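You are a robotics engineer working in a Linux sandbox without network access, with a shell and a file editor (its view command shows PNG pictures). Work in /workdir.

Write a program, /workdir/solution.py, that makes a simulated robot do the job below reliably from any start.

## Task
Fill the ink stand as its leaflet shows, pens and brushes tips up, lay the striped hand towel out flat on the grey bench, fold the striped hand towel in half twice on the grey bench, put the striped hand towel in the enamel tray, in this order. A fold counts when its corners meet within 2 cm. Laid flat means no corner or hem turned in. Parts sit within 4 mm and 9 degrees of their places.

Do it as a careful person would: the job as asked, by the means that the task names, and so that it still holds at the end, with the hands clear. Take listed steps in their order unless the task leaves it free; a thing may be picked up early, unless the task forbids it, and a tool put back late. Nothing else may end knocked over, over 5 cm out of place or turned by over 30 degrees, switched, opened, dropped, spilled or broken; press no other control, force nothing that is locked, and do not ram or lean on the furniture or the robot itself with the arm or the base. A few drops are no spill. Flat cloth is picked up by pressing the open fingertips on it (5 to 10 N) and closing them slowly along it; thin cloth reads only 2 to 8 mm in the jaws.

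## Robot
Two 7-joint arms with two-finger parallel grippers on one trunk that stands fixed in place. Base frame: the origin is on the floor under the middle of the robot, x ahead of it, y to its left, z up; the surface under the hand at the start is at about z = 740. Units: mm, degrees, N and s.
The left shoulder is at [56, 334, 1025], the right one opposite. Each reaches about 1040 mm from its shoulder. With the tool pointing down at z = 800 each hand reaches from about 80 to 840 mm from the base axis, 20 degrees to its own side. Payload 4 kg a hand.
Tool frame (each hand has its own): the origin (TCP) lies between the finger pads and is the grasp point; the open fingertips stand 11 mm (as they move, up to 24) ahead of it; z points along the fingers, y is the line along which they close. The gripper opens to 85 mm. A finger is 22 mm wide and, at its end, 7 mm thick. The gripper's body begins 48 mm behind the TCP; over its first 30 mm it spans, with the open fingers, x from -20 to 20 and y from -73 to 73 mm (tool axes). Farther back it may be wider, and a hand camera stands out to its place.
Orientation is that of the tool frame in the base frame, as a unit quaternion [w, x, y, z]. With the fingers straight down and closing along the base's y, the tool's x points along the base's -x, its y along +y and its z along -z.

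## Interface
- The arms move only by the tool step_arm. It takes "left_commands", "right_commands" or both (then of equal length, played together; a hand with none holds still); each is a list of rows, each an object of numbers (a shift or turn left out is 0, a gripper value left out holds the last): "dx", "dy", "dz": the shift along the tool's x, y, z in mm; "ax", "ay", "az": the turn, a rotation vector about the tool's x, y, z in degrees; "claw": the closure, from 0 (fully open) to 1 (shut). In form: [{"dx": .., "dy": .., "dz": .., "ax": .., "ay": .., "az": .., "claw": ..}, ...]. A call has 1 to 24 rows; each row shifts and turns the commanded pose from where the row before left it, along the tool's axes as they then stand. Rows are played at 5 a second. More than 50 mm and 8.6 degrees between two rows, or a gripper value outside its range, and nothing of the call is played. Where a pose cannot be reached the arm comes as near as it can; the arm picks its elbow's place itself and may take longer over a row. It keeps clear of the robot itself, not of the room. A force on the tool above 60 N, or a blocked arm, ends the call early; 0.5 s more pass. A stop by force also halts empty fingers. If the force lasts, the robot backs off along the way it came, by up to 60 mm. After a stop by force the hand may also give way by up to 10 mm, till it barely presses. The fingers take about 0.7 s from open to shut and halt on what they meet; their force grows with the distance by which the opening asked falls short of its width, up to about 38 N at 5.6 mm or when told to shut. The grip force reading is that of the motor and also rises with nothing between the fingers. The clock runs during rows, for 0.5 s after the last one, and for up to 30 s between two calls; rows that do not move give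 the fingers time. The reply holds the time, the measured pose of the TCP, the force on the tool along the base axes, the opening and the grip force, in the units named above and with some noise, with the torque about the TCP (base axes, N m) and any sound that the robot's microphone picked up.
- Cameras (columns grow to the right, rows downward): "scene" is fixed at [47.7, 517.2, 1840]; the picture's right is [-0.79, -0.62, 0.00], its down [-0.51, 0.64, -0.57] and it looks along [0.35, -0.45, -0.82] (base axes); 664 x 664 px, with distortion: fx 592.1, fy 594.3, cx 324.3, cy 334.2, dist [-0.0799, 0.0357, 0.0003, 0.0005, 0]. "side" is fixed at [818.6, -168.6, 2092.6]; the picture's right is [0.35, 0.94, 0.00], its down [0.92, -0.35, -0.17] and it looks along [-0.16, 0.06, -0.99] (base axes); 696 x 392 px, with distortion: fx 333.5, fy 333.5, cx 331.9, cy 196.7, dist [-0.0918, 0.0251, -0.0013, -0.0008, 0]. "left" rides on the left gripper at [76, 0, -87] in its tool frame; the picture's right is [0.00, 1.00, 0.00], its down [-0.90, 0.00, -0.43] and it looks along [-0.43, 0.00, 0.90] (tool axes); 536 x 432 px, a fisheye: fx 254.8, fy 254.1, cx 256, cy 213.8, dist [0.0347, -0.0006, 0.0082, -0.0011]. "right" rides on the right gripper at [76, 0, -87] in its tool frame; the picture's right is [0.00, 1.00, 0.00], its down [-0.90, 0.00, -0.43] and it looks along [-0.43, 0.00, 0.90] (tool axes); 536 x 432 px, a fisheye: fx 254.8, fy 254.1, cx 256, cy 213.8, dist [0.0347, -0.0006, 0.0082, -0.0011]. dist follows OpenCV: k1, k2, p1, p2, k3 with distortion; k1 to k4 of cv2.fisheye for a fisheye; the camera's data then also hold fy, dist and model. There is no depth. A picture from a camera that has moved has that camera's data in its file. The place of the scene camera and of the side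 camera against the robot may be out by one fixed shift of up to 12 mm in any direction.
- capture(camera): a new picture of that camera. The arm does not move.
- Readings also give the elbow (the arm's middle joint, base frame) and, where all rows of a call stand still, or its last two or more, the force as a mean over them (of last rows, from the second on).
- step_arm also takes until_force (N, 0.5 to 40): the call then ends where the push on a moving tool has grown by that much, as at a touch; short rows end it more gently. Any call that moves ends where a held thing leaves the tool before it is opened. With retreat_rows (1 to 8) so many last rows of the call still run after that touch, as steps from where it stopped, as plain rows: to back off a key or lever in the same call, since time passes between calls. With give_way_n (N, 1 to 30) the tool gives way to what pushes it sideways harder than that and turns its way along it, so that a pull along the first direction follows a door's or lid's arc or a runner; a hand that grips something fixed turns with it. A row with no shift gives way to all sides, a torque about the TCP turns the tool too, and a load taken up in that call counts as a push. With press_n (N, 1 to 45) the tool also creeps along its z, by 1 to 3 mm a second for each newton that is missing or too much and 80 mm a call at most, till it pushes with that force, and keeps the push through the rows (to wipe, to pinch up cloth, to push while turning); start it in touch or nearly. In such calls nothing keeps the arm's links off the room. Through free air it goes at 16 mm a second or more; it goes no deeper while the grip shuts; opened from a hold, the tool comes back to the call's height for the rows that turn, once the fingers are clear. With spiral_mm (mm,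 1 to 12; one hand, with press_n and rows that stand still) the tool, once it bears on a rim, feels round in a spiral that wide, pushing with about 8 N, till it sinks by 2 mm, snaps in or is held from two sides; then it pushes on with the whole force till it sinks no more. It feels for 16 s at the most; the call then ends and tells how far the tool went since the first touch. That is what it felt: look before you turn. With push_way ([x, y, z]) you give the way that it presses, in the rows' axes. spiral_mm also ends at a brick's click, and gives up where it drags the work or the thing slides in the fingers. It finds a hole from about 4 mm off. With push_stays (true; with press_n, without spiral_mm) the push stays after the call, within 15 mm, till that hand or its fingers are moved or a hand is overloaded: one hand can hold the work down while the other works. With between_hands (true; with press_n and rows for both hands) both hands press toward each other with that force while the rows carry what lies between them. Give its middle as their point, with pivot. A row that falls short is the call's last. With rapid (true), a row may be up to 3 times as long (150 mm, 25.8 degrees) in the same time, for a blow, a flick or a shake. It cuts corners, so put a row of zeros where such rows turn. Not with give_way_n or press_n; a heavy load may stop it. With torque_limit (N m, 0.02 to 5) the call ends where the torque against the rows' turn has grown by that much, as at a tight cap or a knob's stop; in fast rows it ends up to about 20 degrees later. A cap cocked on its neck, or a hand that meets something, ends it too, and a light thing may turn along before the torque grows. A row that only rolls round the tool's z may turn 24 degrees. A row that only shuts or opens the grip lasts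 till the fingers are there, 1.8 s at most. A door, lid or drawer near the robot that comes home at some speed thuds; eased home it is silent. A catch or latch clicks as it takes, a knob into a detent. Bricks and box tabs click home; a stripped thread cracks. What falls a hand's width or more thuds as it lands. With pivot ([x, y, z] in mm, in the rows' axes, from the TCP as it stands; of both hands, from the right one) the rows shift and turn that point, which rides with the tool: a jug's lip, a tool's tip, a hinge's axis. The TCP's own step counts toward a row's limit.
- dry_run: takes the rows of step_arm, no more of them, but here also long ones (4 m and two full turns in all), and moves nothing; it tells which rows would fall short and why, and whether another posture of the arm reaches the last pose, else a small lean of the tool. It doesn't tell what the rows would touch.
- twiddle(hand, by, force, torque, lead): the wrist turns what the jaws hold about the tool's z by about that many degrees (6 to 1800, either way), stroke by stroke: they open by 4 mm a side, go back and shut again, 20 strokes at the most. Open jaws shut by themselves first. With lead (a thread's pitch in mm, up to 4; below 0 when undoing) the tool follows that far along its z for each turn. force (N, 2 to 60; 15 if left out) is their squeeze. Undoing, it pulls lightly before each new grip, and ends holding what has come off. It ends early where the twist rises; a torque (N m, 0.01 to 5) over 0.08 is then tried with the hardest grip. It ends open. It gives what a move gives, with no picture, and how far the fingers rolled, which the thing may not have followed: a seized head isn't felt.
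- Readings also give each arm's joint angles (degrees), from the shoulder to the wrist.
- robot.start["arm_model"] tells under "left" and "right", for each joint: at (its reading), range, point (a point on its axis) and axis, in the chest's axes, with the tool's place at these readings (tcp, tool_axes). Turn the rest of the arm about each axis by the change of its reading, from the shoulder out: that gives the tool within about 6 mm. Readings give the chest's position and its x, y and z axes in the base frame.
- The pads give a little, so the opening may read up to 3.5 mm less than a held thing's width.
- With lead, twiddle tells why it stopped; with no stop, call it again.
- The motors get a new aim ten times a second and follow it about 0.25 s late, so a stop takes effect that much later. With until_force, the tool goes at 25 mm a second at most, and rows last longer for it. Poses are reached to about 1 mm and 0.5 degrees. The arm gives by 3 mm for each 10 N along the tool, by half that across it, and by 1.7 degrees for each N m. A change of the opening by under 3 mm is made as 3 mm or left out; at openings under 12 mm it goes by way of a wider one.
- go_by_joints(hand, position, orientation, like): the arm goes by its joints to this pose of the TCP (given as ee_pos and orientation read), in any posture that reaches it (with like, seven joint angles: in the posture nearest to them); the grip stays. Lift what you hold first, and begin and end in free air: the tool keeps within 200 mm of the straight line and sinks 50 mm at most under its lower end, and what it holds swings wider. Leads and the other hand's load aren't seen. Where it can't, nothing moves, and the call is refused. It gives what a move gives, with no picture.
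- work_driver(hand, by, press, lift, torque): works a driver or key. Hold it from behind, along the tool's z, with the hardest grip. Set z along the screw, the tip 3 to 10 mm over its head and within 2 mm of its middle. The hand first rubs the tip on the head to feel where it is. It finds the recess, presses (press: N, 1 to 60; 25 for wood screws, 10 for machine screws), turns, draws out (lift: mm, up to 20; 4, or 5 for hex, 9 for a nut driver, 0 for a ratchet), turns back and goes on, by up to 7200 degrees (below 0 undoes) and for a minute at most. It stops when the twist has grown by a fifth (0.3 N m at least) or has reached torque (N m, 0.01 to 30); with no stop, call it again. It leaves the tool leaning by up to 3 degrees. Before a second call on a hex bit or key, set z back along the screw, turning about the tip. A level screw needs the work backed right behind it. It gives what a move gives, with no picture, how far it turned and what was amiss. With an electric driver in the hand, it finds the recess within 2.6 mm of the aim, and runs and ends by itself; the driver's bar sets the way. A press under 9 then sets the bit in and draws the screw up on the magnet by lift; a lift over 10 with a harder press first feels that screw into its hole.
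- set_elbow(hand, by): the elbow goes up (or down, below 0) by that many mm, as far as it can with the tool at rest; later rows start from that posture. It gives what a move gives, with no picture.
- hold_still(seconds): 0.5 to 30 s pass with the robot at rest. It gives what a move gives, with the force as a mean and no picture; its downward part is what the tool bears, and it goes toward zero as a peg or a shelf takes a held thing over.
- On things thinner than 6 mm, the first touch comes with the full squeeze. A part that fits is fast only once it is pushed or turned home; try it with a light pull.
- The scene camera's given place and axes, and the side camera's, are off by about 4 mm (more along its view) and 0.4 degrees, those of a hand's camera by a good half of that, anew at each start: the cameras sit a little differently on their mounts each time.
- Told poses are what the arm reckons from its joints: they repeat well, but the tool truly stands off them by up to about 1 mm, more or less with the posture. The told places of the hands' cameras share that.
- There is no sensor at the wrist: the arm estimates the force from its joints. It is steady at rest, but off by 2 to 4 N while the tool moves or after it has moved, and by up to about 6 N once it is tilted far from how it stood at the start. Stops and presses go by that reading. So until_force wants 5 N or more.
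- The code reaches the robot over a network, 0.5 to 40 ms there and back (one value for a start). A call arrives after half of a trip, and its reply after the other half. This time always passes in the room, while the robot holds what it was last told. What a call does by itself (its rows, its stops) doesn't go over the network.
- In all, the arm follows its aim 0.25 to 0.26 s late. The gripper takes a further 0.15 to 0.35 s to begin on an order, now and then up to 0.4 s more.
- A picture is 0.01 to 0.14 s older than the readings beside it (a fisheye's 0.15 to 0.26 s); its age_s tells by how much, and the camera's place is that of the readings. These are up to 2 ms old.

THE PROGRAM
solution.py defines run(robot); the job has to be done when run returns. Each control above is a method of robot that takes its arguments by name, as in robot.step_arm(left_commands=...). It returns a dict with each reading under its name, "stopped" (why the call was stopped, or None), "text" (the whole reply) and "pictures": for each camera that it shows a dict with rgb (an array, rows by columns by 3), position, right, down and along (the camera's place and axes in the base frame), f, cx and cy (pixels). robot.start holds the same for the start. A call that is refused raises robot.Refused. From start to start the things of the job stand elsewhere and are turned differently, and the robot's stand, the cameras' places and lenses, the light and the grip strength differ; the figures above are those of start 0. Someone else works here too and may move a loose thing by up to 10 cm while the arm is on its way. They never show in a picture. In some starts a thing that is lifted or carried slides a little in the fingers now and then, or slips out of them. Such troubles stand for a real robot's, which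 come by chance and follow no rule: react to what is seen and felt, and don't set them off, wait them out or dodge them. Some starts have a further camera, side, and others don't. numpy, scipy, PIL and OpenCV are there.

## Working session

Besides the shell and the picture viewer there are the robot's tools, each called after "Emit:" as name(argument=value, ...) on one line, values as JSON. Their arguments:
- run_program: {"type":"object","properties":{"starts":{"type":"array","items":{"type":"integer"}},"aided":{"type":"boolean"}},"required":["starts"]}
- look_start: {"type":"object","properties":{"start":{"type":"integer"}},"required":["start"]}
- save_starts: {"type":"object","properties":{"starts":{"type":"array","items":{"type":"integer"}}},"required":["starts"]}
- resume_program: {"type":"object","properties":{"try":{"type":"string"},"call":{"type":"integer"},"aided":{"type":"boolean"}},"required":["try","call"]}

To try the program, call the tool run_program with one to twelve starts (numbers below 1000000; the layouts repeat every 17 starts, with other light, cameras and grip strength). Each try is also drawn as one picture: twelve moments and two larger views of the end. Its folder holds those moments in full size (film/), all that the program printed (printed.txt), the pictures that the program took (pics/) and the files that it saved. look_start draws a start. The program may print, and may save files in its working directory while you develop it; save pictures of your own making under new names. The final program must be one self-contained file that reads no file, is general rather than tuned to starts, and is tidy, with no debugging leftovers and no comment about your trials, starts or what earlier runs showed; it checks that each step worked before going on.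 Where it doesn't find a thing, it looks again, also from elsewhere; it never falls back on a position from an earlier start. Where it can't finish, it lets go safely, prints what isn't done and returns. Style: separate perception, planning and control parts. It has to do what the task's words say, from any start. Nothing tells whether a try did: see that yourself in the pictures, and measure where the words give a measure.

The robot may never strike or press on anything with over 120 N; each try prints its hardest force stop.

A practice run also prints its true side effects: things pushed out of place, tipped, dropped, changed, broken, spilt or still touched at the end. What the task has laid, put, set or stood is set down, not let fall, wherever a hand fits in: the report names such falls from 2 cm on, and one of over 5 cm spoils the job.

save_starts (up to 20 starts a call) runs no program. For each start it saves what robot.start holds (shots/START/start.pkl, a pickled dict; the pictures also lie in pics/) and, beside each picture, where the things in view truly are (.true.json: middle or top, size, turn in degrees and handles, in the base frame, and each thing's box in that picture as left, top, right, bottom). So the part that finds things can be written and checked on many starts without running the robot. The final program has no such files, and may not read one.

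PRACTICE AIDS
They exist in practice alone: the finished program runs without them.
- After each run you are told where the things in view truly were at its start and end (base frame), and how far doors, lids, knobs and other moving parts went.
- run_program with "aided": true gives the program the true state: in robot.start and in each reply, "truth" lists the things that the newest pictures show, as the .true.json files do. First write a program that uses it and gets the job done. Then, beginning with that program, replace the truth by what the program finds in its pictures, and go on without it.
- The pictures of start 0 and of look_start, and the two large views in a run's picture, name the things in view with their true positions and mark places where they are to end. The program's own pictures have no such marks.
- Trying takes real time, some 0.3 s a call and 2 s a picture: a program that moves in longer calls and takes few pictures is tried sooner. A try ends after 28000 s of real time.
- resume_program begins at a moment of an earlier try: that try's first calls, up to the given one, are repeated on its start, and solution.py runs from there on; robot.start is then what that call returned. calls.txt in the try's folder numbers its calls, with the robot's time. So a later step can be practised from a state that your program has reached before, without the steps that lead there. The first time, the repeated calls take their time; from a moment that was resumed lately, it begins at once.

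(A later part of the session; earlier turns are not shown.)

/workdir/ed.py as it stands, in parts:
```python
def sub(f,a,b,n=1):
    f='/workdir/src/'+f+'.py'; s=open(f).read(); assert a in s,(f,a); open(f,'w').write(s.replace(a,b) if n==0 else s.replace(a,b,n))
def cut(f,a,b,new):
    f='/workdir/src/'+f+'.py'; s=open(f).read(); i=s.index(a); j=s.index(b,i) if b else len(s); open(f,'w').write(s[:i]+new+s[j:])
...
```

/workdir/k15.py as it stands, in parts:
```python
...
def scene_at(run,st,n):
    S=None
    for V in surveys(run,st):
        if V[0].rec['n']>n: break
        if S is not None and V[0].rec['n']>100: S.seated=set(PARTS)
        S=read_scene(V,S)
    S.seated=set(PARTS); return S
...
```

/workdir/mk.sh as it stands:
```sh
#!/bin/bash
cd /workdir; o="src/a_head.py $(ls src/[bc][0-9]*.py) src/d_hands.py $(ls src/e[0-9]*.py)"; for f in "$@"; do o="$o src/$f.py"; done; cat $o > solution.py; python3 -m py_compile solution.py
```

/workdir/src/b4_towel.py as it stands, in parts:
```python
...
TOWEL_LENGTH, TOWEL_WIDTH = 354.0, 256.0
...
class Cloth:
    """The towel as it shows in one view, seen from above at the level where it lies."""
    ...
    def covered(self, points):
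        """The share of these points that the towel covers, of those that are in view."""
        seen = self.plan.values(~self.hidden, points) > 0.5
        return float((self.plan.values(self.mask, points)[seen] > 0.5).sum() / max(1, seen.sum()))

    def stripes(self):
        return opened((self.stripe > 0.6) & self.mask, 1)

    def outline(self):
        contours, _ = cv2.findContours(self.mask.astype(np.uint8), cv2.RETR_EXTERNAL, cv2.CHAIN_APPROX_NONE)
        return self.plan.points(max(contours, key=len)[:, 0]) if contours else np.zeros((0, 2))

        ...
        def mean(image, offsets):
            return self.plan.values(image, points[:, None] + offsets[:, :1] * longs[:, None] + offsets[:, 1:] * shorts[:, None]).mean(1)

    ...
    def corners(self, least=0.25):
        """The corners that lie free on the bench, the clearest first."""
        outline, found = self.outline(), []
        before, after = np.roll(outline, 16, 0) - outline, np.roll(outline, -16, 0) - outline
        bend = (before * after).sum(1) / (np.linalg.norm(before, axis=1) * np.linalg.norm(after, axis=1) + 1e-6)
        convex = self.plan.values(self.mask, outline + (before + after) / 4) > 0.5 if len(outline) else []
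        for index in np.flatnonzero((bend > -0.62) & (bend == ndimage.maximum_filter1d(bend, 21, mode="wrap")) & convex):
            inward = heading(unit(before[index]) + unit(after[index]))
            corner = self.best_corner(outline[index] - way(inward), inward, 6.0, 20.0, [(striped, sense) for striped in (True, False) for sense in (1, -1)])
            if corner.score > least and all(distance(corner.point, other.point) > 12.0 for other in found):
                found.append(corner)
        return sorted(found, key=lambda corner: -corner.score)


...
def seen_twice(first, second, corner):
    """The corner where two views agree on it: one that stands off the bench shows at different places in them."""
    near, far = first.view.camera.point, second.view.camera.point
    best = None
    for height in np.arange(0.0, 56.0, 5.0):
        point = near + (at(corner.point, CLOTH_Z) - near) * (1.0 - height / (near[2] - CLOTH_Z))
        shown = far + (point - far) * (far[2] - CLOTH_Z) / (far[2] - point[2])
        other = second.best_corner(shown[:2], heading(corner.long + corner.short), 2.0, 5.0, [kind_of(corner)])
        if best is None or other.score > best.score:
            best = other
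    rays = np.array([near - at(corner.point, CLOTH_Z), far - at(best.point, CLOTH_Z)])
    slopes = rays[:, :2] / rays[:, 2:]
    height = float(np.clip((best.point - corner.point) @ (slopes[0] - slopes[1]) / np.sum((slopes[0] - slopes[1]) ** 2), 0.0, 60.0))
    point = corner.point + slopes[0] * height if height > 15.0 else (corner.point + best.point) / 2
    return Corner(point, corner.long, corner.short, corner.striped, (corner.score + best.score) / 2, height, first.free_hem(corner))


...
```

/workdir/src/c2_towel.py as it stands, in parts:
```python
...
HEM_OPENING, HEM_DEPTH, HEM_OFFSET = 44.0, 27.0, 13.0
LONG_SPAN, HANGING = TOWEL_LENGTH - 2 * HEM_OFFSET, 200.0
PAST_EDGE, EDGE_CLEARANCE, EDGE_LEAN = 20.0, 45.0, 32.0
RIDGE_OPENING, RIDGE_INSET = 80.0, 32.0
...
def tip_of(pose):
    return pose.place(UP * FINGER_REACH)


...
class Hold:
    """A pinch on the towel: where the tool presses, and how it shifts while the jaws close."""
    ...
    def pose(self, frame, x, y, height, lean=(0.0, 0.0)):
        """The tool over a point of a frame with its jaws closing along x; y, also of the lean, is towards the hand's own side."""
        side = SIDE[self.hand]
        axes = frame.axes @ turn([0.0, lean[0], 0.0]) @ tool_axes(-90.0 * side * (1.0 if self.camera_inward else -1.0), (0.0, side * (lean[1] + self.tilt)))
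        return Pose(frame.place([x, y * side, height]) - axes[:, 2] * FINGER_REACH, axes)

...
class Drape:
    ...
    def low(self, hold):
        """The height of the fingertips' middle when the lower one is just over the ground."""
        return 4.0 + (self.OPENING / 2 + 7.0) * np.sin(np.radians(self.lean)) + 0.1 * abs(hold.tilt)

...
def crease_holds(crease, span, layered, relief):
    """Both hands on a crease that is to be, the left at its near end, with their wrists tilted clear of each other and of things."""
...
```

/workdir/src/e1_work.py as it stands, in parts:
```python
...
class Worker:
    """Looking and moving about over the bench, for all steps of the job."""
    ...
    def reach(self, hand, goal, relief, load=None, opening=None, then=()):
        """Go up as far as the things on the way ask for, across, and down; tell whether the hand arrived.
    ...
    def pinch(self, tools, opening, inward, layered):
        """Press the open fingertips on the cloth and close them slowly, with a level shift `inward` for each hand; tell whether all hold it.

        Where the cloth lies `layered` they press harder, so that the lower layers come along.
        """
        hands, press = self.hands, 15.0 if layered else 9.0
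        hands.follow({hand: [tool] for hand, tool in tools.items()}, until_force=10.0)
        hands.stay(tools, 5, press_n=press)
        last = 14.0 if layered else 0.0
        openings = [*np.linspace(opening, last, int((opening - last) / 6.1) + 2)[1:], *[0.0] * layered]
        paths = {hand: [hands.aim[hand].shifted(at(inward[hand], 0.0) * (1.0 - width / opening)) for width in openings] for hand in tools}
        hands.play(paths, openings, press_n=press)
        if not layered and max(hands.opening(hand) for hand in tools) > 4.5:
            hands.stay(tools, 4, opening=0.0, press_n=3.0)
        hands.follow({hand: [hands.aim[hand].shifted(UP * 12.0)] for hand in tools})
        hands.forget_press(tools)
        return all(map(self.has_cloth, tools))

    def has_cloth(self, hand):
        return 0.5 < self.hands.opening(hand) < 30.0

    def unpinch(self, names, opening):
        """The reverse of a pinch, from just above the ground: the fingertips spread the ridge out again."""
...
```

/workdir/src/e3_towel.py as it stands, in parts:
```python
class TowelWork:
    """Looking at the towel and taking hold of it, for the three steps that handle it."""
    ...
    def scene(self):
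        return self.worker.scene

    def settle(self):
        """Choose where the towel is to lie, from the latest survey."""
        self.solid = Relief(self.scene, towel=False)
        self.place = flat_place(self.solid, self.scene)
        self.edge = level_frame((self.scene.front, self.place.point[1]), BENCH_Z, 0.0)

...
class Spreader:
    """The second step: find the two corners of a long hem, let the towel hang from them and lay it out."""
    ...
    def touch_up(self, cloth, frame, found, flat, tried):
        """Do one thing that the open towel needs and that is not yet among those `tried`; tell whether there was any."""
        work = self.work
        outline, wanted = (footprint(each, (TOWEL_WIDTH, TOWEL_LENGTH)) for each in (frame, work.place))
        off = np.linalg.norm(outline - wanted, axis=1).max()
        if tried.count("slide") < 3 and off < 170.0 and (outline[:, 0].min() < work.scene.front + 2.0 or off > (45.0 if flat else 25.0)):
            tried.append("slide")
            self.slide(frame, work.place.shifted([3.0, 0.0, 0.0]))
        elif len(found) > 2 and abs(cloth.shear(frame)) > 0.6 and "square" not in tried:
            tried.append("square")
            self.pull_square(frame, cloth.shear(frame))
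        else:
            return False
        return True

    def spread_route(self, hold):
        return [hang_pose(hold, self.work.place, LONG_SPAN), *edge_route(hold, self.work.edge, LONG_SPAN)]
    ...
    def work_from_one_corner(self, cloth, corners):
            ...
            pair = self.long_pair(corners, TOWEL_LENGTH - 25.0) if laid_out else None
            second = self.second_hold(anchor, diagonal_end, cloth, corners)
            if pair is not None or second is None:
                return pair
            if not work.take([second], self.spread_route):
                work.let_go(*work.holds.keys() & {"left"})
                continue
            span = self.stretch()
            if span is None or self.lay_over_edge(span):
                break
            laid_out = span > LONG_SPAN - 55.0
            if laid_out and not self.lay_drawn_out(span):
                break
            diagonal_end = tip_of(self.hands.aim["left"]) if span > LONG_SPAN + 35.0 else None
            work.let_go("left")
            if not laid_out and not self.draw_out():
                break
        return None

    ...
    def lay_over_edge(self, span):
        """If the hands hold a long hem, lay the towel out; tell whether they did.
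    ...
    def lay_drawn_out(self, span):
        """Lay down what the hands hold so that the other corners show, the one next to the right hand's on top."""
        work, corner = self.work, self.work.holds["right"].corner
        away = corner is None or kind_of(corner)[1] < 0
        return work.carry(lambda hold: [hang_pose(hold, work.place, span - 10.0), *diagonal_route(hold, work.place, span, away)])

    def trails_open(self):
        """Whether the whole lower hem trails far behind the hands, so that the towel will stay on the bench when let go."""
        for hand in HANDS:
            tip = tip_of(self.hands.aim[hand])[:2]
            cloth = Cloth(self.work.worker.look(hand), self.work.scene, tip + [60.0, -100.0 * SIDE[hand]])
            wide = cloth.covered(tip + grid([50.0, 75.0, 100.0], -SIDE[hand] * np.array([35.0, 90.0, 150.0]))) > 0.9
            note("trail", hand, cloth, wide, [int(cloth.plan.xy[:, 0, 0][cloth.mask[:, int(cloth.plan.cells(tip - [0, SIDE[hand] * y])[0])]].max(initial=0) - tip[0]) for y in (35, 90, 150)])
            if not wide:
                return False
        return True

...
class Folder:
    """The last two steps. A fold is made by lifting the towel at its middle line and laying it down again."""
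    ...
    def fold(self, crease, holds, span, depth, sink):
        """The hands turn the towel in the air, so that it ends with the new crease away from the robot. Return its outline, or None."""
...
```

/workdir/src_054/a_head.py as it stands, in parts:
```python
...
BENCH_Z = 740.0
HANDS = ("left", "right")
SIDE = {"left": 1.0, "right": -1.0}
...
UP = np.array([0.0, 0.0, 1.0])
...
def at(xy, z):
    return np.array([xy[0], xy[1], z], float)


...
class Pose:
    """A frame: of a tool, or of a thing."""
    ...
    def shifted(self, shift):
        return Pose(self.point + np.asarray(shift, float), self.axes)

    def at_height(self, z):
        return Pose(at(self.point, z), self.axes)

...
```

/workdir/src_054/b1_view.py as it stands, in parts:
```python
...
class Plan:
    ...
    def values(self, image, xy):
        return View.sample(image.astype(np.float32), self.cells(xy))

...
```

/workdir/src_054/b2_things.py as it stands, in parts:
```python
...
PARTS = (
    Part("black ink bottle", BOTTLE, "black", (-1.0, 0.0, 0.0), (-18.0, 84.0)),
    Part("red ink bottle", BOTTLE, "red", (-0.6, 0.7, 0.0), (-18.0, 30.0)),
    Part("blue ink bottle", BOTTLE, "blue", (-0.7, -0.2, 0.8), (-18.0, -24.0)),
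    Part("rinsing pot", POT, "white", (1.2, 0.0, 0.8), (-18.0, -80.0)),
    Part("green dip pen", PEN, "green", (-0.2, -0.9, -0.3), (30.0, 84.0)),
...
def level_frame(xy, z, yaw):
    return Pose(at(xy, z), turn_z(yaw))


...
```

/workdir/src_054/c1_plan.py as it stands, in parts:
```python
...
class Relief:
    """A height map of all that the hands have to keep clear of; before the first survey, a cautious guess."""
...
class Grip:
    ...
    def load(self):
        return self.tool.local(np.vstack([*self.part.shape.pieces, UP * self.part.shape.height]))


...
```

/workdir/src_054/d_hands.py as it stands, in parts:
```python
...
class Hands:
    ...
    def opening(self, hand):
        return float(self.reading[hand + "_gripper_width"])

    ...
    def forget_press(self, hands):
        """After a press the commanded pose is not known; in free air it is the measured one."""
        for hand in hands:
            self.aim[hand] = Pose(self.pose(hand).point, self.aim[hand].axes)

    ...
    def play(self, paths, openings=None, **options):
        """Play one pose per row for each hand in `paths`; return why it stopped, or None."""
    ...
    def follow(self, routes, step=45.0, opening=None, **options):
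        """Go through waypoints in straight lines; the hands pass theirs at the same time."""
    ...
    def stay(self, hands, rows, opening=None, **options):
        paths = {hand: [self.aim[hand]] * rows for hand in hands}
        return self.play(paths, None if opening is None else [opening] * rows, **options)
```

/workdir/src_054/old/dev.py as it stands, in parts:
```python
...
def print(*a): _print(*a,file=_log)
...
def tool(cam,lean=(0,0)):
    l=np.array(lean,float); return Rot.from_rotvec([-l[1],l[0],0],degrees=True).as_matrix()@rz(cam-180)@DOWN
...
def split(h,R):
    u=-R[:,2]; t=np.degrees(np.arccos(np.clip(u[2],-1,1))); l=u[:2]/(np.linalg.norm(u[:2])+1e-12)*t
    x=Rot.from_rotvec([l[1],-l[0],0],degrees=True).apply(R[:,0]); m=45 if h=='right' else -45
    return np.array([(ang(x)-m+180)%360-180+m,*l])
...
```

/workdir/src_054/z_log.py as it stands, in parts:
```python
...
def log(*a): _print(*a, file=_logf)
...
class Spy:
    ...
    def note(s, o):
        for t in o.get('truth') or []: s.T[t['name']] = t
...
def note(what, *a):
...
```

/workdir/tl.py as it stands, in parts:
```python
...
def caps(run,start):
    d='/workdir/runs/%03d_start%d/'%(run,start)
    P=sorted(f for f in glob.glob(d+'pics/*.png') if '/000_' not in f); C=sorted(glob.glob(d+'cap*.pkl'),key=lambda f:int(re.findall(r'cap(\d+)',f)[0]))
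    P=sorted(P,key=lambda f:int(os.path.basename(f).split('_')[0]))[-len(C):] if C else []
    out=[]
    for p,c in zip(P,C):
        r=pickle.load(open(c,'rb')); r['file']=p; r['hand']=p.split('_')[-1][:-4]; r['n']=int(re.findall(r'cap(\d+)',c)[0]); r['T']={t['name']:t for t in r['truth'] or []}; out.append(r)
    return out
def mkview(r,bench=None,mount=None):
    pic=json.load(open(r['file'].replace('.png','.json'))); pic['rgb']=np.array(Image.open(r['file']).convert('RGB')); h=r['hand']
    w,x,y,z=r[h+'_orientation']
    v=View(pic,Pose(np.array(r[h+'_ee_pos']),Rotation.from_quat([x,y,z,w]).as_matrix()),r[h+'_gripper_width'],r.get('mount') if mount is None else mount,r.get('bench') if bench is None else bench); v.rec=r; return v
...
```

```bash
cd /workdir; cp -r src src_058; cat > e60.py <<'E'
from ed import *
sub('b4_towel','''        outline, found = self.outline(), []
        before''','''        outline, found = self.outline(), []
        if len(outline) < 64:
            return found
        before''')
sub('b4_towel',"> 0.5 if len(outline) else []","> 0.5")
sub('b4_towel',"/ np.sum((slopes[0] - slopes[1]) ** 2), 0.0","/ (np.sum((slopes[0] - slopes[1]) ** 2) + 1e-4), 0.0")
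sub('b4_towel','''    def outline(self):''','''    def trail(self, tip, side):
        """How far from a hand at `tip` the stripes run on away from the robot: the least of three strips on its inner side."""
        ahead, inward = ((self.plan.xy[self.stripes()] - tip[:2]) * [1.0, -side]).T
        return min(ahead[np.abs(inward - middle) < 26.0].max(initial=0.0) for middle in (50.0, 95.0, 140.0))

    def outline(self):''')
cut('e3_towel','''            wide = cloth.covered(tip''','''        return True

    def drag''','''            note("trail", hand, cloth, cloth.trail(tip, SIDE[hand]) >= 118.0, [int(cloth.trail(tip, SIDE[hand]))])
            if cloth.trail(tip, SIDE[hand]) < 118.0:
                return False
''')
sub('c2_towel',"PAST_EDGE, EDGE_CLEARANCE, EDGE_LEAN = 20.0,","PAST_EDGE, EDGE_CLEARANCE, EDGE_LEAN = 10.0,")
sub('e1_work','''        paths = {hand: [hands.aim[hand].shifted(at(inward[hand], 0.0) * (1.0 - width / opening)) for width in openings] for hand in tools}
        hands.play(paths, openings, press_n=press)
''','''        starts = dict(hands.aim)
        for _ in range(4):
            paths = {hand: [starts[hand].shifted(at(inward[hand], 0.0) * (1.0 - width / opening)).at_height(hands.aim[hand].point[2]) for width in openings]
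                     for hand in tools}
            if hands.play(paths, openings, press_n=press) is None:
                break
            openings = [width for width in openings[:-1] if width < min(map(hands.opening, tools)) - 3.0] + [0.0]
''')
sub('e1_work',"return 0.5 < self.hands.opening(hand) < 30.0","return 0.5 < self.hands.opening(hand) < 20.0")
sub('e3_towel','''            if span is None or self.lay_over_edge(span):
                break
            laid_out = span > LONG_SPAN - 55.0
            if laid_out and not self.lay_drawn_out(span):
                break
            diagonal_end = tip_of(self.hands.aim["left"]) if span > LONG_SPAN + 35.0 else None
''','''            if span is None or self.lay_over_edge(span):
                break
            laid_out = span > LONG_SPAN - 55.0
            if laid_out and (not self.lay_drawn_out(span) or span < LONG_SPAN + 35.0):
                break
            diagonal_end = tip_of(self.hands.aim["left"]) if laid_out else None
''')
E
python e60.py; sed -n '/def trails_open/,/def drag/p' src/e3_towel.py; grep -n "def at_height" -A3 src/a_head.py; cat ed.py
cat > k21.py <<'E'
import glob,re,pickle,numpy as np,sys
exec(open('k15.py').read().split('if __name__')[0])
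E
cat k15.py
```

```text
    def trails_open(self):
        """Whether the whole lower hem trails far behind the hands, so that the towel will stay on the bench when let go."""
        for hand in HANDS:
            tip = tip_of(self.hands.aim[hand])[:2]
            cloth = Cloth(self.work.worker.look(hand), self.work.scene, tip + [60.0, -100.0 * SIDE[hand]])
            note("trail", hand, cloth, cloth.trail(tip, SIDE[hand]) >= 118.0, [int(cloth.trail(tip, SIDE[hand]))])
            if cloth.trail(tip, SIDE[hand]) < 118.0:
                return False
        return True

    def drag(self, moves):
95:    def at_height(self, z):
96-        return Pose(at(self.point, z), self.axes)
97-
98-    @property
def sub(f,a,b,n=1):
    f='/workdir/src/'+f+'.py'; s=open(f).read(); assert a in s,(f,a); open(f,'w').write(s.replace(a,b) if n==0 else s.replace(a,b,n))
def cut(f,a,b,new):
    f='/workdir/src/'+f+'.py'; s=open(f).read(); i=s.index(a); j=s.index(b,i) if b else len(s); open(f,'w').write(s[:i]+new+s[j:])
def add(f,new):
    open('/workdir/src/'+f+'.py','a').write(new)
from sv import *
def scene_at(run,st,n):
    S=None
    for V in surveys(run,st):
        if V[0].rec['n']>n: break
        if S is not None and V[0].rec['n']>100: S.seated=set(PARTS)
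        S=read_scene(V,S)
    S.seated=set(PARTS); return S
def cloth_at(run,st,n,S,middle=None):
    C=caps(run,st); i=[r['n'] for r in C].index(n); vs=[mkview(r) for r in C[i-1:i+1]]
    if middle is None: middle=vs[1].camera.point[:2]+[0,-20]
    cl=[Cloth(v,S,middle) for v in vs]
    corners=[seen_twice(a,b,c) for a,b in zip(cl,cl[::-1]) for c in a.corners()]; corners.sort(key=lambda c:-c.score)
    corners=[c for i,c in enumerate(corners) if all(distance(c.point,o.point)>15 for o in corners[:i])]
    return cl[-1],corners
if __name__=='__main__':
    S=scene_at(49,56,411); R=Relief(S,towel=False); P=flat_place(R,S); print(S.front,P.point,P.yaw)
    for n in (411,438,499,508):
        cl,co=cloth_at(49,56,n,S); yaw,ag=cl.stripe_heading(); print(n,cl.area/354/256,yaw,ag,cl.at_edge,rough_frame(cl))
    fr=level_frame((254.4,-116.7),BENCH_Z,-2.4)
    for h in HANDS:
        a,b=[corner_of(e,1,SIDE[h]).inside(48.,45.) for e in (fr,P)]; print(h,a,b,sliding_poses(h,a,b,0.,R) is not None)
    im=np.uint8(np.clip((R.heights-740)*3,0,255))[:150,100:350][::-1,::-1]; cv2.imwrite('v/a.jpg',cv2.resize(im,None,fx=3,fy=3,interpolation=0))
```

```bash
cd /workdir; cat > e61.py <<'E'
from ed import *
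cut('b4_towel','''    def trail(self''','''    def outline(self''','''    def trail(self, tip, side):
        """How far from a hand at `tip` the stripes run on away from the robot: the least of those strips on its inner side that are in view."""
        ahead, inward = ((self.plan.xy[self.stripes()] - tip) * [1.0, -side]).T
        strips = [middle for middle in (45.0, 90.0, 135.0) if self.plan.values(~self.hidden, tip + [130.0, -side * (middle + 20.0)]) > 0.5]
        return min(ahead[np.abs(inward - middle) < 26.0].max(initial=0.0) for middle in strips or [45.0])

''')
E
python e61.py; ./mk.sh z_log y4 >/dev/null; cat > k21.py <<'E'
from k15 import *
import glob,re
for run,sts in ((46,(17,19,24,26)),(49,(51,53,54,55,56,57,59,60,65,80)),(58,(11,12,15,28,29,32,45,46,49,62,63,66))):
  for st in sts:
    C=[r for r in caps(run,st) if r['tag'].startswith('trails_open')]
    if not C: continue
    S=scene_at(run,st,C[0]['n']); out=[]
    for r in C:
        v=mkview(r); h='left' if v.camera.point[1]>(r['left_ee_pos'][1]+r['right_ee_pos'][1])/2 else 'right'
        w,x,y,z=r[h+'_orientation']; tip=tip_of(Pose(np.array(r[h+'_ee_pos']),Rotation.from_quat([x,y,z,w]).as_matrix()))[:2]
        cl=Cloth(v,S,tip+[60.,-100.*SIDE[h]]); T={t['name']:t for t in r['truth']}; c=np.array(T['striped hand towel']['own_corners'])
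        o=np.argsort(-np.linalg.norm(c[:,:2]-tip,axis=1)*0-c[:,0])[:2]; far=c[o][np.argsort(-SIDE[h]*c[o][:,1])][0]
        out.append('%s%d(%d)'%(h[0],cl.trail(tip,SIDE[h]),far[0]-tip[0]))
    print(run,st,' '.join(out),flush=True)
E
timeout 550 python k21.py; grep -a "#19[6-9] \|#20[0-9] " runs/058_start28/log.txt | cut -c1-150
```

```text
46 17 l143(137) r159(161)
46 19 l162(147) r151(100)
46 24 l97(78) r132(146) l120(123) r110(95)
46 26 l138(129) r169(152) l148(139) r170(175) l110(118) r113(115) l105(87) r103(53)
49 51 l155(155) r147(141) l152(149) r150(147)
49 53 l16(25) l25(48) l137(109) r150(147)
49 54 l157(152) r148(91) l147(132) r141(142)
49 55 l85(71) l142(140) r155(145) l4(89)
49 56 l140(142) r143(148) l138(140) r143(141) l164(167) r157(150) l0(13)
49 57 l153(156) r128(60) l163(152) r164(139) l142(136) r142(137)
49 59 l165(175) r156(148) l25(118) l34(106)
49 60 l160(153) r166(165) l145(150) r146(144) l148(148) r149(145)
49 65 l141(142) r135(112) l46(5) l51(0) l40(64)
49 80 l23(30) l19(42) l111(62) r138(158) l141(139) r130(92)
58 11 l104(63) r138(143)
58 12 l140(139) r144(141) l79(96)
58 15 l166(161) r176(168) l46(65) r0(97)
58 28 l21(103) l47(123) l18(5) l52(10) l90(73)
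58 29 l138(142) r137(140)
58 32 l168(161) r163(159)
58 45 l14(28) l10(9) l5(8) l10(0) l0(0)
58 46 l143(144) r140(143) l35(61)
58 49 l8(72) l47(110) l97(62) l32(8)
58 62 l148(146) r140(136)
58 63 l140(96) r137(136) l149(139) r156(164)
58 66 l157(157) r166(168) l43(110) l65(81) r0(28)
  #196 cap left trails_open<lay_over_edge wall 1540
* #196 t414 trail left area 0.25 False [88, 101, 111] | open 0.47 top 110 z [ 5  1 59 84]
  #197 t419 L 24 [352.8  64.5 893.4] w2.3 g20 F [ 1.5 -2.6  1. ]  
  #197 t419 R 24 [ 352.6 -267.   893.7] w2.3 g21 F [-0.2  2.  -0.9]  
  #198 t421 L 6 [453.7  65.9 798.9] w2.3 g21 F [-0.1 -2.8  0.2]  
  #198 t421 R 6 [ 453.1 -266.6  799.7] w2.3 g21 F [-2.5  1.5 -0.6]  
  #199 t422 L 2 [453.5  65.8 799.9] w30.4 g0 F [ 0.6 -1.2 -0.3]  
  #200 t424 L 4 [455.8  65.7 890.1] w30.4 g0 F [ 0.9 -1.8 -1. ]  
  #201 t428 L 13 [319.1 -12.  968.2] w84.8 g0 F [ 1.3 -1.2  0.7]   left hand out of reach, approached as far as the arm can: row 11 (row 11: the arm w
  #203 cap left inspect<work_from_one_corner wall 1615
  #204 t430 L 3 [319.4 -11.9 968. ] w84.8 g0 F [ 1.4 -1.3  0.6]   left hand out of reach, approached as far as the arm can: row 1 (row 1: the arm woul
  #206 cap left inspect<work_from_one_corner wall 1622
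```

```bash
cd /workdir; grep -a "#20[14] " runs/058_start28/log.txt | cut -c60-260; grep -ah "out of reach" runs/0[45]*/log.txt | sed -e 's/.*out of reach, approached as far as the arm can: row [0-9]* (row [0-9]*: //' | cut -c1-60 | sort | uniq -c; cat src/c1_plan.py | sed -n '/^def viewpoint/,/^def /p'; python -c "
import pickle
r=pickle.load(open('runs/058_start28/cap203.pkl','rb')); print({k:v for k,v in r.items() if 'angles' in k or 'pos' in k})"; cat src/c0_arm.py
```

```text
 0.7]   left hand out of reach, approached as far as the arm can: row 11 (row 11: the arm would meet the other arm; sh
0.6]   left hand out of reach, approached as far as the arm can: row 1 (row 1: the arm would meet the other arm; shor
      1 joint 4, 6 at its end (1 is at the sh
      3 joint 6 at its end (1 is at the sho
      3 joint 6 at its end (1 is at the shoul
     10 joint 6, 7 at its end (1 is at the 
    158 joint 6, 7 at its end (1 is at the sh
     18 joint 7 at its end (1 is at the sho
     44 joint 7 at its end (1 is at the shoul
      1 the arm would meet the other arm; sh
      1 the arm would meet the other arm; sho
      2 the arm would meet the other arm; shor
def viewpoint(hand, relief, point, height, facing=None, tilts=(0.0, 15.0, -12.0, 28.0), load=None):
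    """A tool pose that is in reach and clear of things, with the camera over a point; None if there is none."""
    points = hand_points(85.0) if load is None else np.vstack([hand_points(20.0), load])
    if facing is None:
        facing = heading(at(point, 0.0) - shoulder(hand))
    for higher in (0.0, 50.0, 100.0, 160.0):
        for turned in (0.0, 40.0, -40.0, 80.0, -80.0, 115.0, -115.0):
            for tilt in tilts:
                pose = camera_above(hand, point, height + higher, facing + turned, tilt)
                if reachable(hand, pose) and relief.clearance(pose, points) > 20.0:
                    return pose
    return None


@dataclass
class Grip:
    """A hand's hold on a part: the tool's frame in the part's frame."""
    hand: str
    part: Part
    tool: Pose
    opening: float
    end_seen: float = None

    def tool_for(self, frame):
        return Pose(frame.place(self.tool.point), frame.axes @ self.tool.axes)

    def part_in(self, tool):
        axes = tool.axes @ self.tool.axes.T
        return Pose(tool.point - axes @ self.tool.point, axes)

    @property
    def load(self):
        return self.tool.local(np.vstack([*self.part.shape.pieces, UP * self.part.shape.height]))


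def on_its_side(frame):
{'left_ee_pos': [319.4, -11.9, 968.0], 'left_joint angles': [16.4, 30.7, -60.1, 97.8, 34.6, 68.1, -68.7], 'right_ee_pos': [452.8, -267.3, 800.1], 'right_joint angles': [-140.2, -47.5, -125.9, 107.4, -44.7, 56.8, 126.1]}
# --------------------------------------------------------------------------------------
# Planning: the arms' paths and postures
# --------------------------------------------------------------------------------------

UPPER_ARM, FOREARM, HAND_LENGTH = 421.0, 314.0, 309.0


def shoulder(hand):
    return np.array([60.0, 335.0 * SIDE[hand], 1025.0])


def wrist_roll(hand, pose):
    """How far the camera is turned from the way the arm points."""
    pointing = heading(pose.point - pose.axes[:, 2] * HAND_LENGTH - shoulder(hand))
    return abs(facing_and_lean(hand, pose.axes)[0] - pointing)


def swivel_axes(hand, span):
    """Across the line from shoulder to wrist: the way up, and the way outward."""
    top = unit(UP - unit(span) * unit(span)[2])
    return np.array([top, SIDE[hand] * np.cross(top, unit(span))])


def upper_arm(hand, span, swivel):
    """The line from shoulder to elbow, with the elbow swung outward by `swivel`."""
    cos = np.clip((UPPER_ARM ** 2 + span @ span - FOREARM ** 2) / (2 * UPPER_ARM * np.linalg.norm(span)), -1.0, 1.0)
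    return UPPER_ARM * (unit(span) * cos + way(swivel) @ swivel_axes(hand, span) * np.sqrt(1.0 - cos ** 2))


def reachable(hand, pose, roll=125.0):
    """Whether the arm holds this tool pose with its elbow up, its wrist bent and its joints off their ends."""
    span = pose.point - pose.axes[:, 2] * HAND_LENGTH - shoulder(hand)
    if not 262.0 < np.linalg.norm(span) < 715.0 or wrist_roll(hand, pose) > roll:
        return False
    for swivel in (20.0, -15.0, 45.0):
        upper = upper_arm(hand, span, swivel)
        hinge = np.cross(span - upper, pose.axes[:, 2])
        if (24.0 < angle_between(span - upper, pose.axes[:, 2]) < 110.0 and angle_between(hinge, np.cross(upper, span)) < 115.0
                and angle_between(hinge, -pose.axes[:, 1]) < 148.0):
            return True
    return False


def line_of(hand, start, end, rows):
    """Tool poses on the way from one to another, with the roll kept inside the wrist's range."""
    first, last = facing_and_lean(hand, start.axes), facing_and_lean(hand, end.axes)
    poses = []
    for share in np.arange(1, rows + 1) / rows:
        angles = first + (last - first) * share
        poses.append(Pose(start.point + (end.point - start.point) * share, tool_axes(angles[0], angles[1:])))
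    return poses


def rows_needed(hand, start, end, step):
    change = facing_and_lean(hand, end.axes) - facing_and_lean(hand, start.axes)
    swing = np.hypot(abs(change[0]) + 0.5 * np.linalg.norm(change[1:]), np.linalg.norm(change[1:]))
    return int(max(1, np.ceil(np.linalg.norm(end.point - start.point) / step), np.ceil(swing / 8.0)))


def path_through(hand, poses, step=45.0):
    """One pose per row, from the first of these poses through the others."""
    return [pose for start, end in zip(poses, poses[1:]) for pose in line_of(hand, start, end, rows_needed(hand, start, end, step))]


class Arm:
    """An arm's kinematics. The robot follows rows with the least joint motion, so its elbow drifts."""

    def __init__(self, start, hand):
        model = start["arm_model"][hand]
        chest = Pose(np.array(start["chest position"], float), np.array(start["chest axes"], float).T)
        self.hand, self.told, self.limits = hand, np.array(model["at"], float), np.array(model["range"], float)
        self.points, self.axes = chest.place(model["point"]), np.array(model["axis"], float) @ chest.axes.T
        self.tool = Pose(chest.place(model["tcp"]), chest.axes @ np.array(model["tool_axes"], float).T)

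    def links(self, joints):
        """The tool's pose, and a point on each joint's axis with its direction."""
        frame, points, axes = Pose(np.zeros(3), np.eye(3)), [], []
        for point, axis, swing in zip(self.points, self.axes, turn(self.axes * (joints - self.told)[:, None])):
            points.append(frame.place(point))
            axes.append(frame.axes @ axis)
            frame = Pose(frame.place(point - swing @ point), frame.axes @ swing)
        return Pose(frame.place(self.tool.point), frame.axes @ self.tool.axes), np.array(points), np.array(axes)

    def followed(self, joints, goal):
        """The joints after a short move of the tool to `goal`."""
        for _ in range(3):
            tool, points, axes = self.links(joints)
            jacobian = np.vstack([np.cross(axes, tool.point - points).T / 1000.0, axes.T])
            miss = np.r_[(goal.point - tool.point) / 1000.0, Rotation.from_matrix(goal.axes @ tool.axes.T).as_rotvec()]
            joints = joints + np.degrees(jacobian.T @ np.linalg.solve(jacobian @ jacobian.T + 1e-4 * np.eye(6), miss))
        return joints

    def posture(self, pose, swivel):
        """The joints for a tool pose, with the elbow swung outward by `swivel`."""
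        span = pose.point - pose.axes[:, 2] * HAND_LENGTH - self.points[1]
        upper = upper_arm(self.hand, span, swivel)
        wanted = [UP, upper, span - upper, pose.axes[:, 2], pose.axes[:, 0]]
        joints = np.zeros(7)
        joints[1::2] = [angle_between(*wanted[index:index + 2]) for index in range(3)]
        for index in range(4):
            tool, points, axes = self.links(joints)
            now, goal, axis = (points[3] - points[1], points[5] - points[3], tool.axes[:, 2], tool.axes[:, 0])[index], wanted[index + 1], axes[2 * index]
            joints[2 * index] = heading([now @ goal - (now @ axis) * (goal @ axis), np.cross(now, goal) @ axis])
        return self.followed(joints, pose)

    def strain(self, joints, path, wall):
        """How near a path comes to the joints' ends, the wall or a straight wrist. Under 0 it is easy, from 10 on it would fail."""
        worst = -10.0
        for pose in path:
            joints = self.followed(joints, pose)
            tool, points, _ = self.links(joints)
            swivel = heading(swivel_axes(self.hand, points[5] - points[1]) @ (points[3] - points[1]))
            slack = np.minimum(joints - self.limits[:, 0], self.limits[:, 1] - joints) * [0.4, 1.0, 0.4, 2.0, 0.4, 2.0, 0.4]
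            worst = max(worst, 11.0 - slack.min(), 0.25 * (wall + 125.0 - points[3, 1]), 0.25 * (abs(swivel - 15.0) - 38.0),
                        0.9 * (16.0 - joints[5]), 3.0 * np.linalg.norm(tool.point - pose.point) - 10.0)
            if worst > 40.0:
                break
        return float(worst)

    def best_posture(self, joints, path, wall):
        """The posture at the first pose of a path from which it goes best, and its strain; nearer to `joints` is better."""
        postures = [self.posture(path[0], swivel) for swivel in (20.0, 5.0, 35.0, -10.0, 48.0, -22.0)]
        strains = [self.strain(posture, path, wall) for posture in postures]
        best = np.argmin([max(strain, -3.0) + 0.02 * abs(posture - joints).max() + 0.2 * index
                          for index, (strain, posture) in enumerate(zip(strains, postures))])
        return postures[best], strains[best]
```

```bash
cd /workdir; sed -i 's/118\.0/124.0/g' src/e3_towel.py; cat > src/y7.py <<'E'

LIMIT=440
def corners(): return np.array(SPY.T['striped hand towel']['own_corners'], float)
VARS=dict(A={},B=dict(press=28.),C=dict(first=25.),D=dict(near=4.,tl=7),E=dict(op=76.),F=dict(step=99.),H=dict(tl=14))
def trials(W,work,half,low):
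    H=W.hands; names=list(VARS); k0=(START//17*3+START%17)%7; first=True
    for k,dy in enumerate((0,-68,68,0,-68,68,0,-68,68)):
        name=names[(k0+k)%7]; v={**dict(tl=0,tr=7,near=12.,op=50.,press=15.,step=6.1,first=0.),**VARS[name]}
        c0=corners(); mid=c0[:,1].mean()+dy
        def hem(ix): p=c0[ix]; p=p[np.argsort(p[:,1])]; return np.interp(mid,p[:,1],p[:,0])
        top=[i for i in range(4) if i not in low]; lo,hi=hem(low),hem(top); near=min(lo,hi)+v['near']; far=(lo+hi)/2+177-12
        span=far-near; crease=level_frame(((near+far)/2,mid),BENCH_Z,90.)
        holds=[Hold(h,None,v['op'],np.zeros(2),h=='left',None,t) for h,t in (('left',v['tl']),('right',v['tr']))]
        for h in holds: h.tool=h.pose(crease,0.,span/2,5+0.2*abs(h.tilt))
        tools={h.hand:h.tool for h in holds}
        if first:
            for h in holds[::-1]: W.reach(h.hand,h.tool.shifted(UP*30),Relief(W.scene),opening=v['op'],then=[h.tool])
        else: H.follow({h:[t.shifted(UP*25)] for h,t in tools.items()},opening=v['op'])
        first=False; out=[]
        def say(w):
            c=corners(); g=[np.linalg.norm(c0[i]-c0[j])-np.linalg.norm(c[i]-c[j]) for i,j in (top,low)]
            out.append('%s top %.0f low %.0f w %.1f/%.1f'%(w,*g,H.opening('left'),H.opening('right')))
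        def close(names):
            H.follow({h:[tools[h]] for h in names},until_force=10.); H.stay(names,4,press_n=v['press'])
            part=list(np.linspace(v['op'],14,int((v['op']-14)/v['step'])+2)[1:]) if v['step']<50 else []
            for _ in range(3):
                s=H.play({h:[H.aim[h]]*(len(part)+1) for h in names},part+[0.],press_n=v['press'])
                if s is None: break
                out.append('STOP'); part=[w for w in part if w<min(map(H.opening,names))-3]
        if v['first']:
            close(['right']); H.follow({'right':[H.aim['right'].shifted(UP*v['first'])]}); H.forget_press(['right']); say('r'); close(['left'])
            H.follow({'left':[H.aim['left'].shifted(UP*12)],'right':[H.aim['right'].shifted(UP*(12-v['first']))]})
        else:
            close(list(HANDS)); H.follow({h:[H.aim[h].shifted(UP*12)] for h in tools})
        H.forget_press(tools); say('up')
        log('* T',k,name,'t%d'%SPY.last['t'],'out %.0f'%(hi-lo),'len %d %d'%(np.linalg.norm(c0[top[0]]-c0[top[1]]),np.linalg.norm(c0[low[0]]-c0[low[1]])),' | '.join(out))
        W.unpinch(list(tools),v['op']+4)
def run(robot):
    global SPY
    SPY=robot=Spy(robot); W=robot.worker=Worker(robot)
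    try:
        work=TowelWork(W); W.scene.seated=set(PARTS); work.settle()
        flat=Spreader(work).run(); log('* FLAT'); low=sorted(np.argsort(-corners()[:,1])[:2].tolist()); log('* left half',low)
        F=Folder(work); crease,span=level_frame(flat.point+[0,-3.*(START%2),0],BENCH_Z,flat.yaw+90.0),TOWEL_WIDTH-2*HEM_OFFSET
        half=F.fold(crease,crease_holds(crease,span,False,work.solid),span,TOWEL_LENGTH/2,63.0)
        trials(W,work,half,low)
    except Unfinished as e: log('* UNFINISHED',e)
    except TimeoutError: log('* LIMIT')
    except Exception:
        import traceback; log('* CRASH', traceback.format_exc())
E
./mk.sh z_log y7; python k11.py
```

```text
unused defs []
unused consts []
odd attrs ['_getframe', 'basename', 'co_name', 'f_code', 'f_locals', 'findall', 'format_exc', 'fun', 'getcwd', 'go_by_joints', 'hold_still', 'path', 'time', 'x']
```

```bash
cd /workdir; python -c "
import pickle,numpy as np
for s,n in ((12,88),(32,182),(46,88),(66,110)):
    r=pickle.load(open('runs/058_start%d/cap%03d.pkl'%(s,n),'rb')); c=np.array([t for t in r['truth'] if 'striped' in t['name']][0]['own_corners']); print(s,sorted(np.argsort(-c[:,1])[:2].tolist()))"
```

```text
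12 [1, 2]
32 [0, 3]
46 [1, 2]
66 [1, 2]
```

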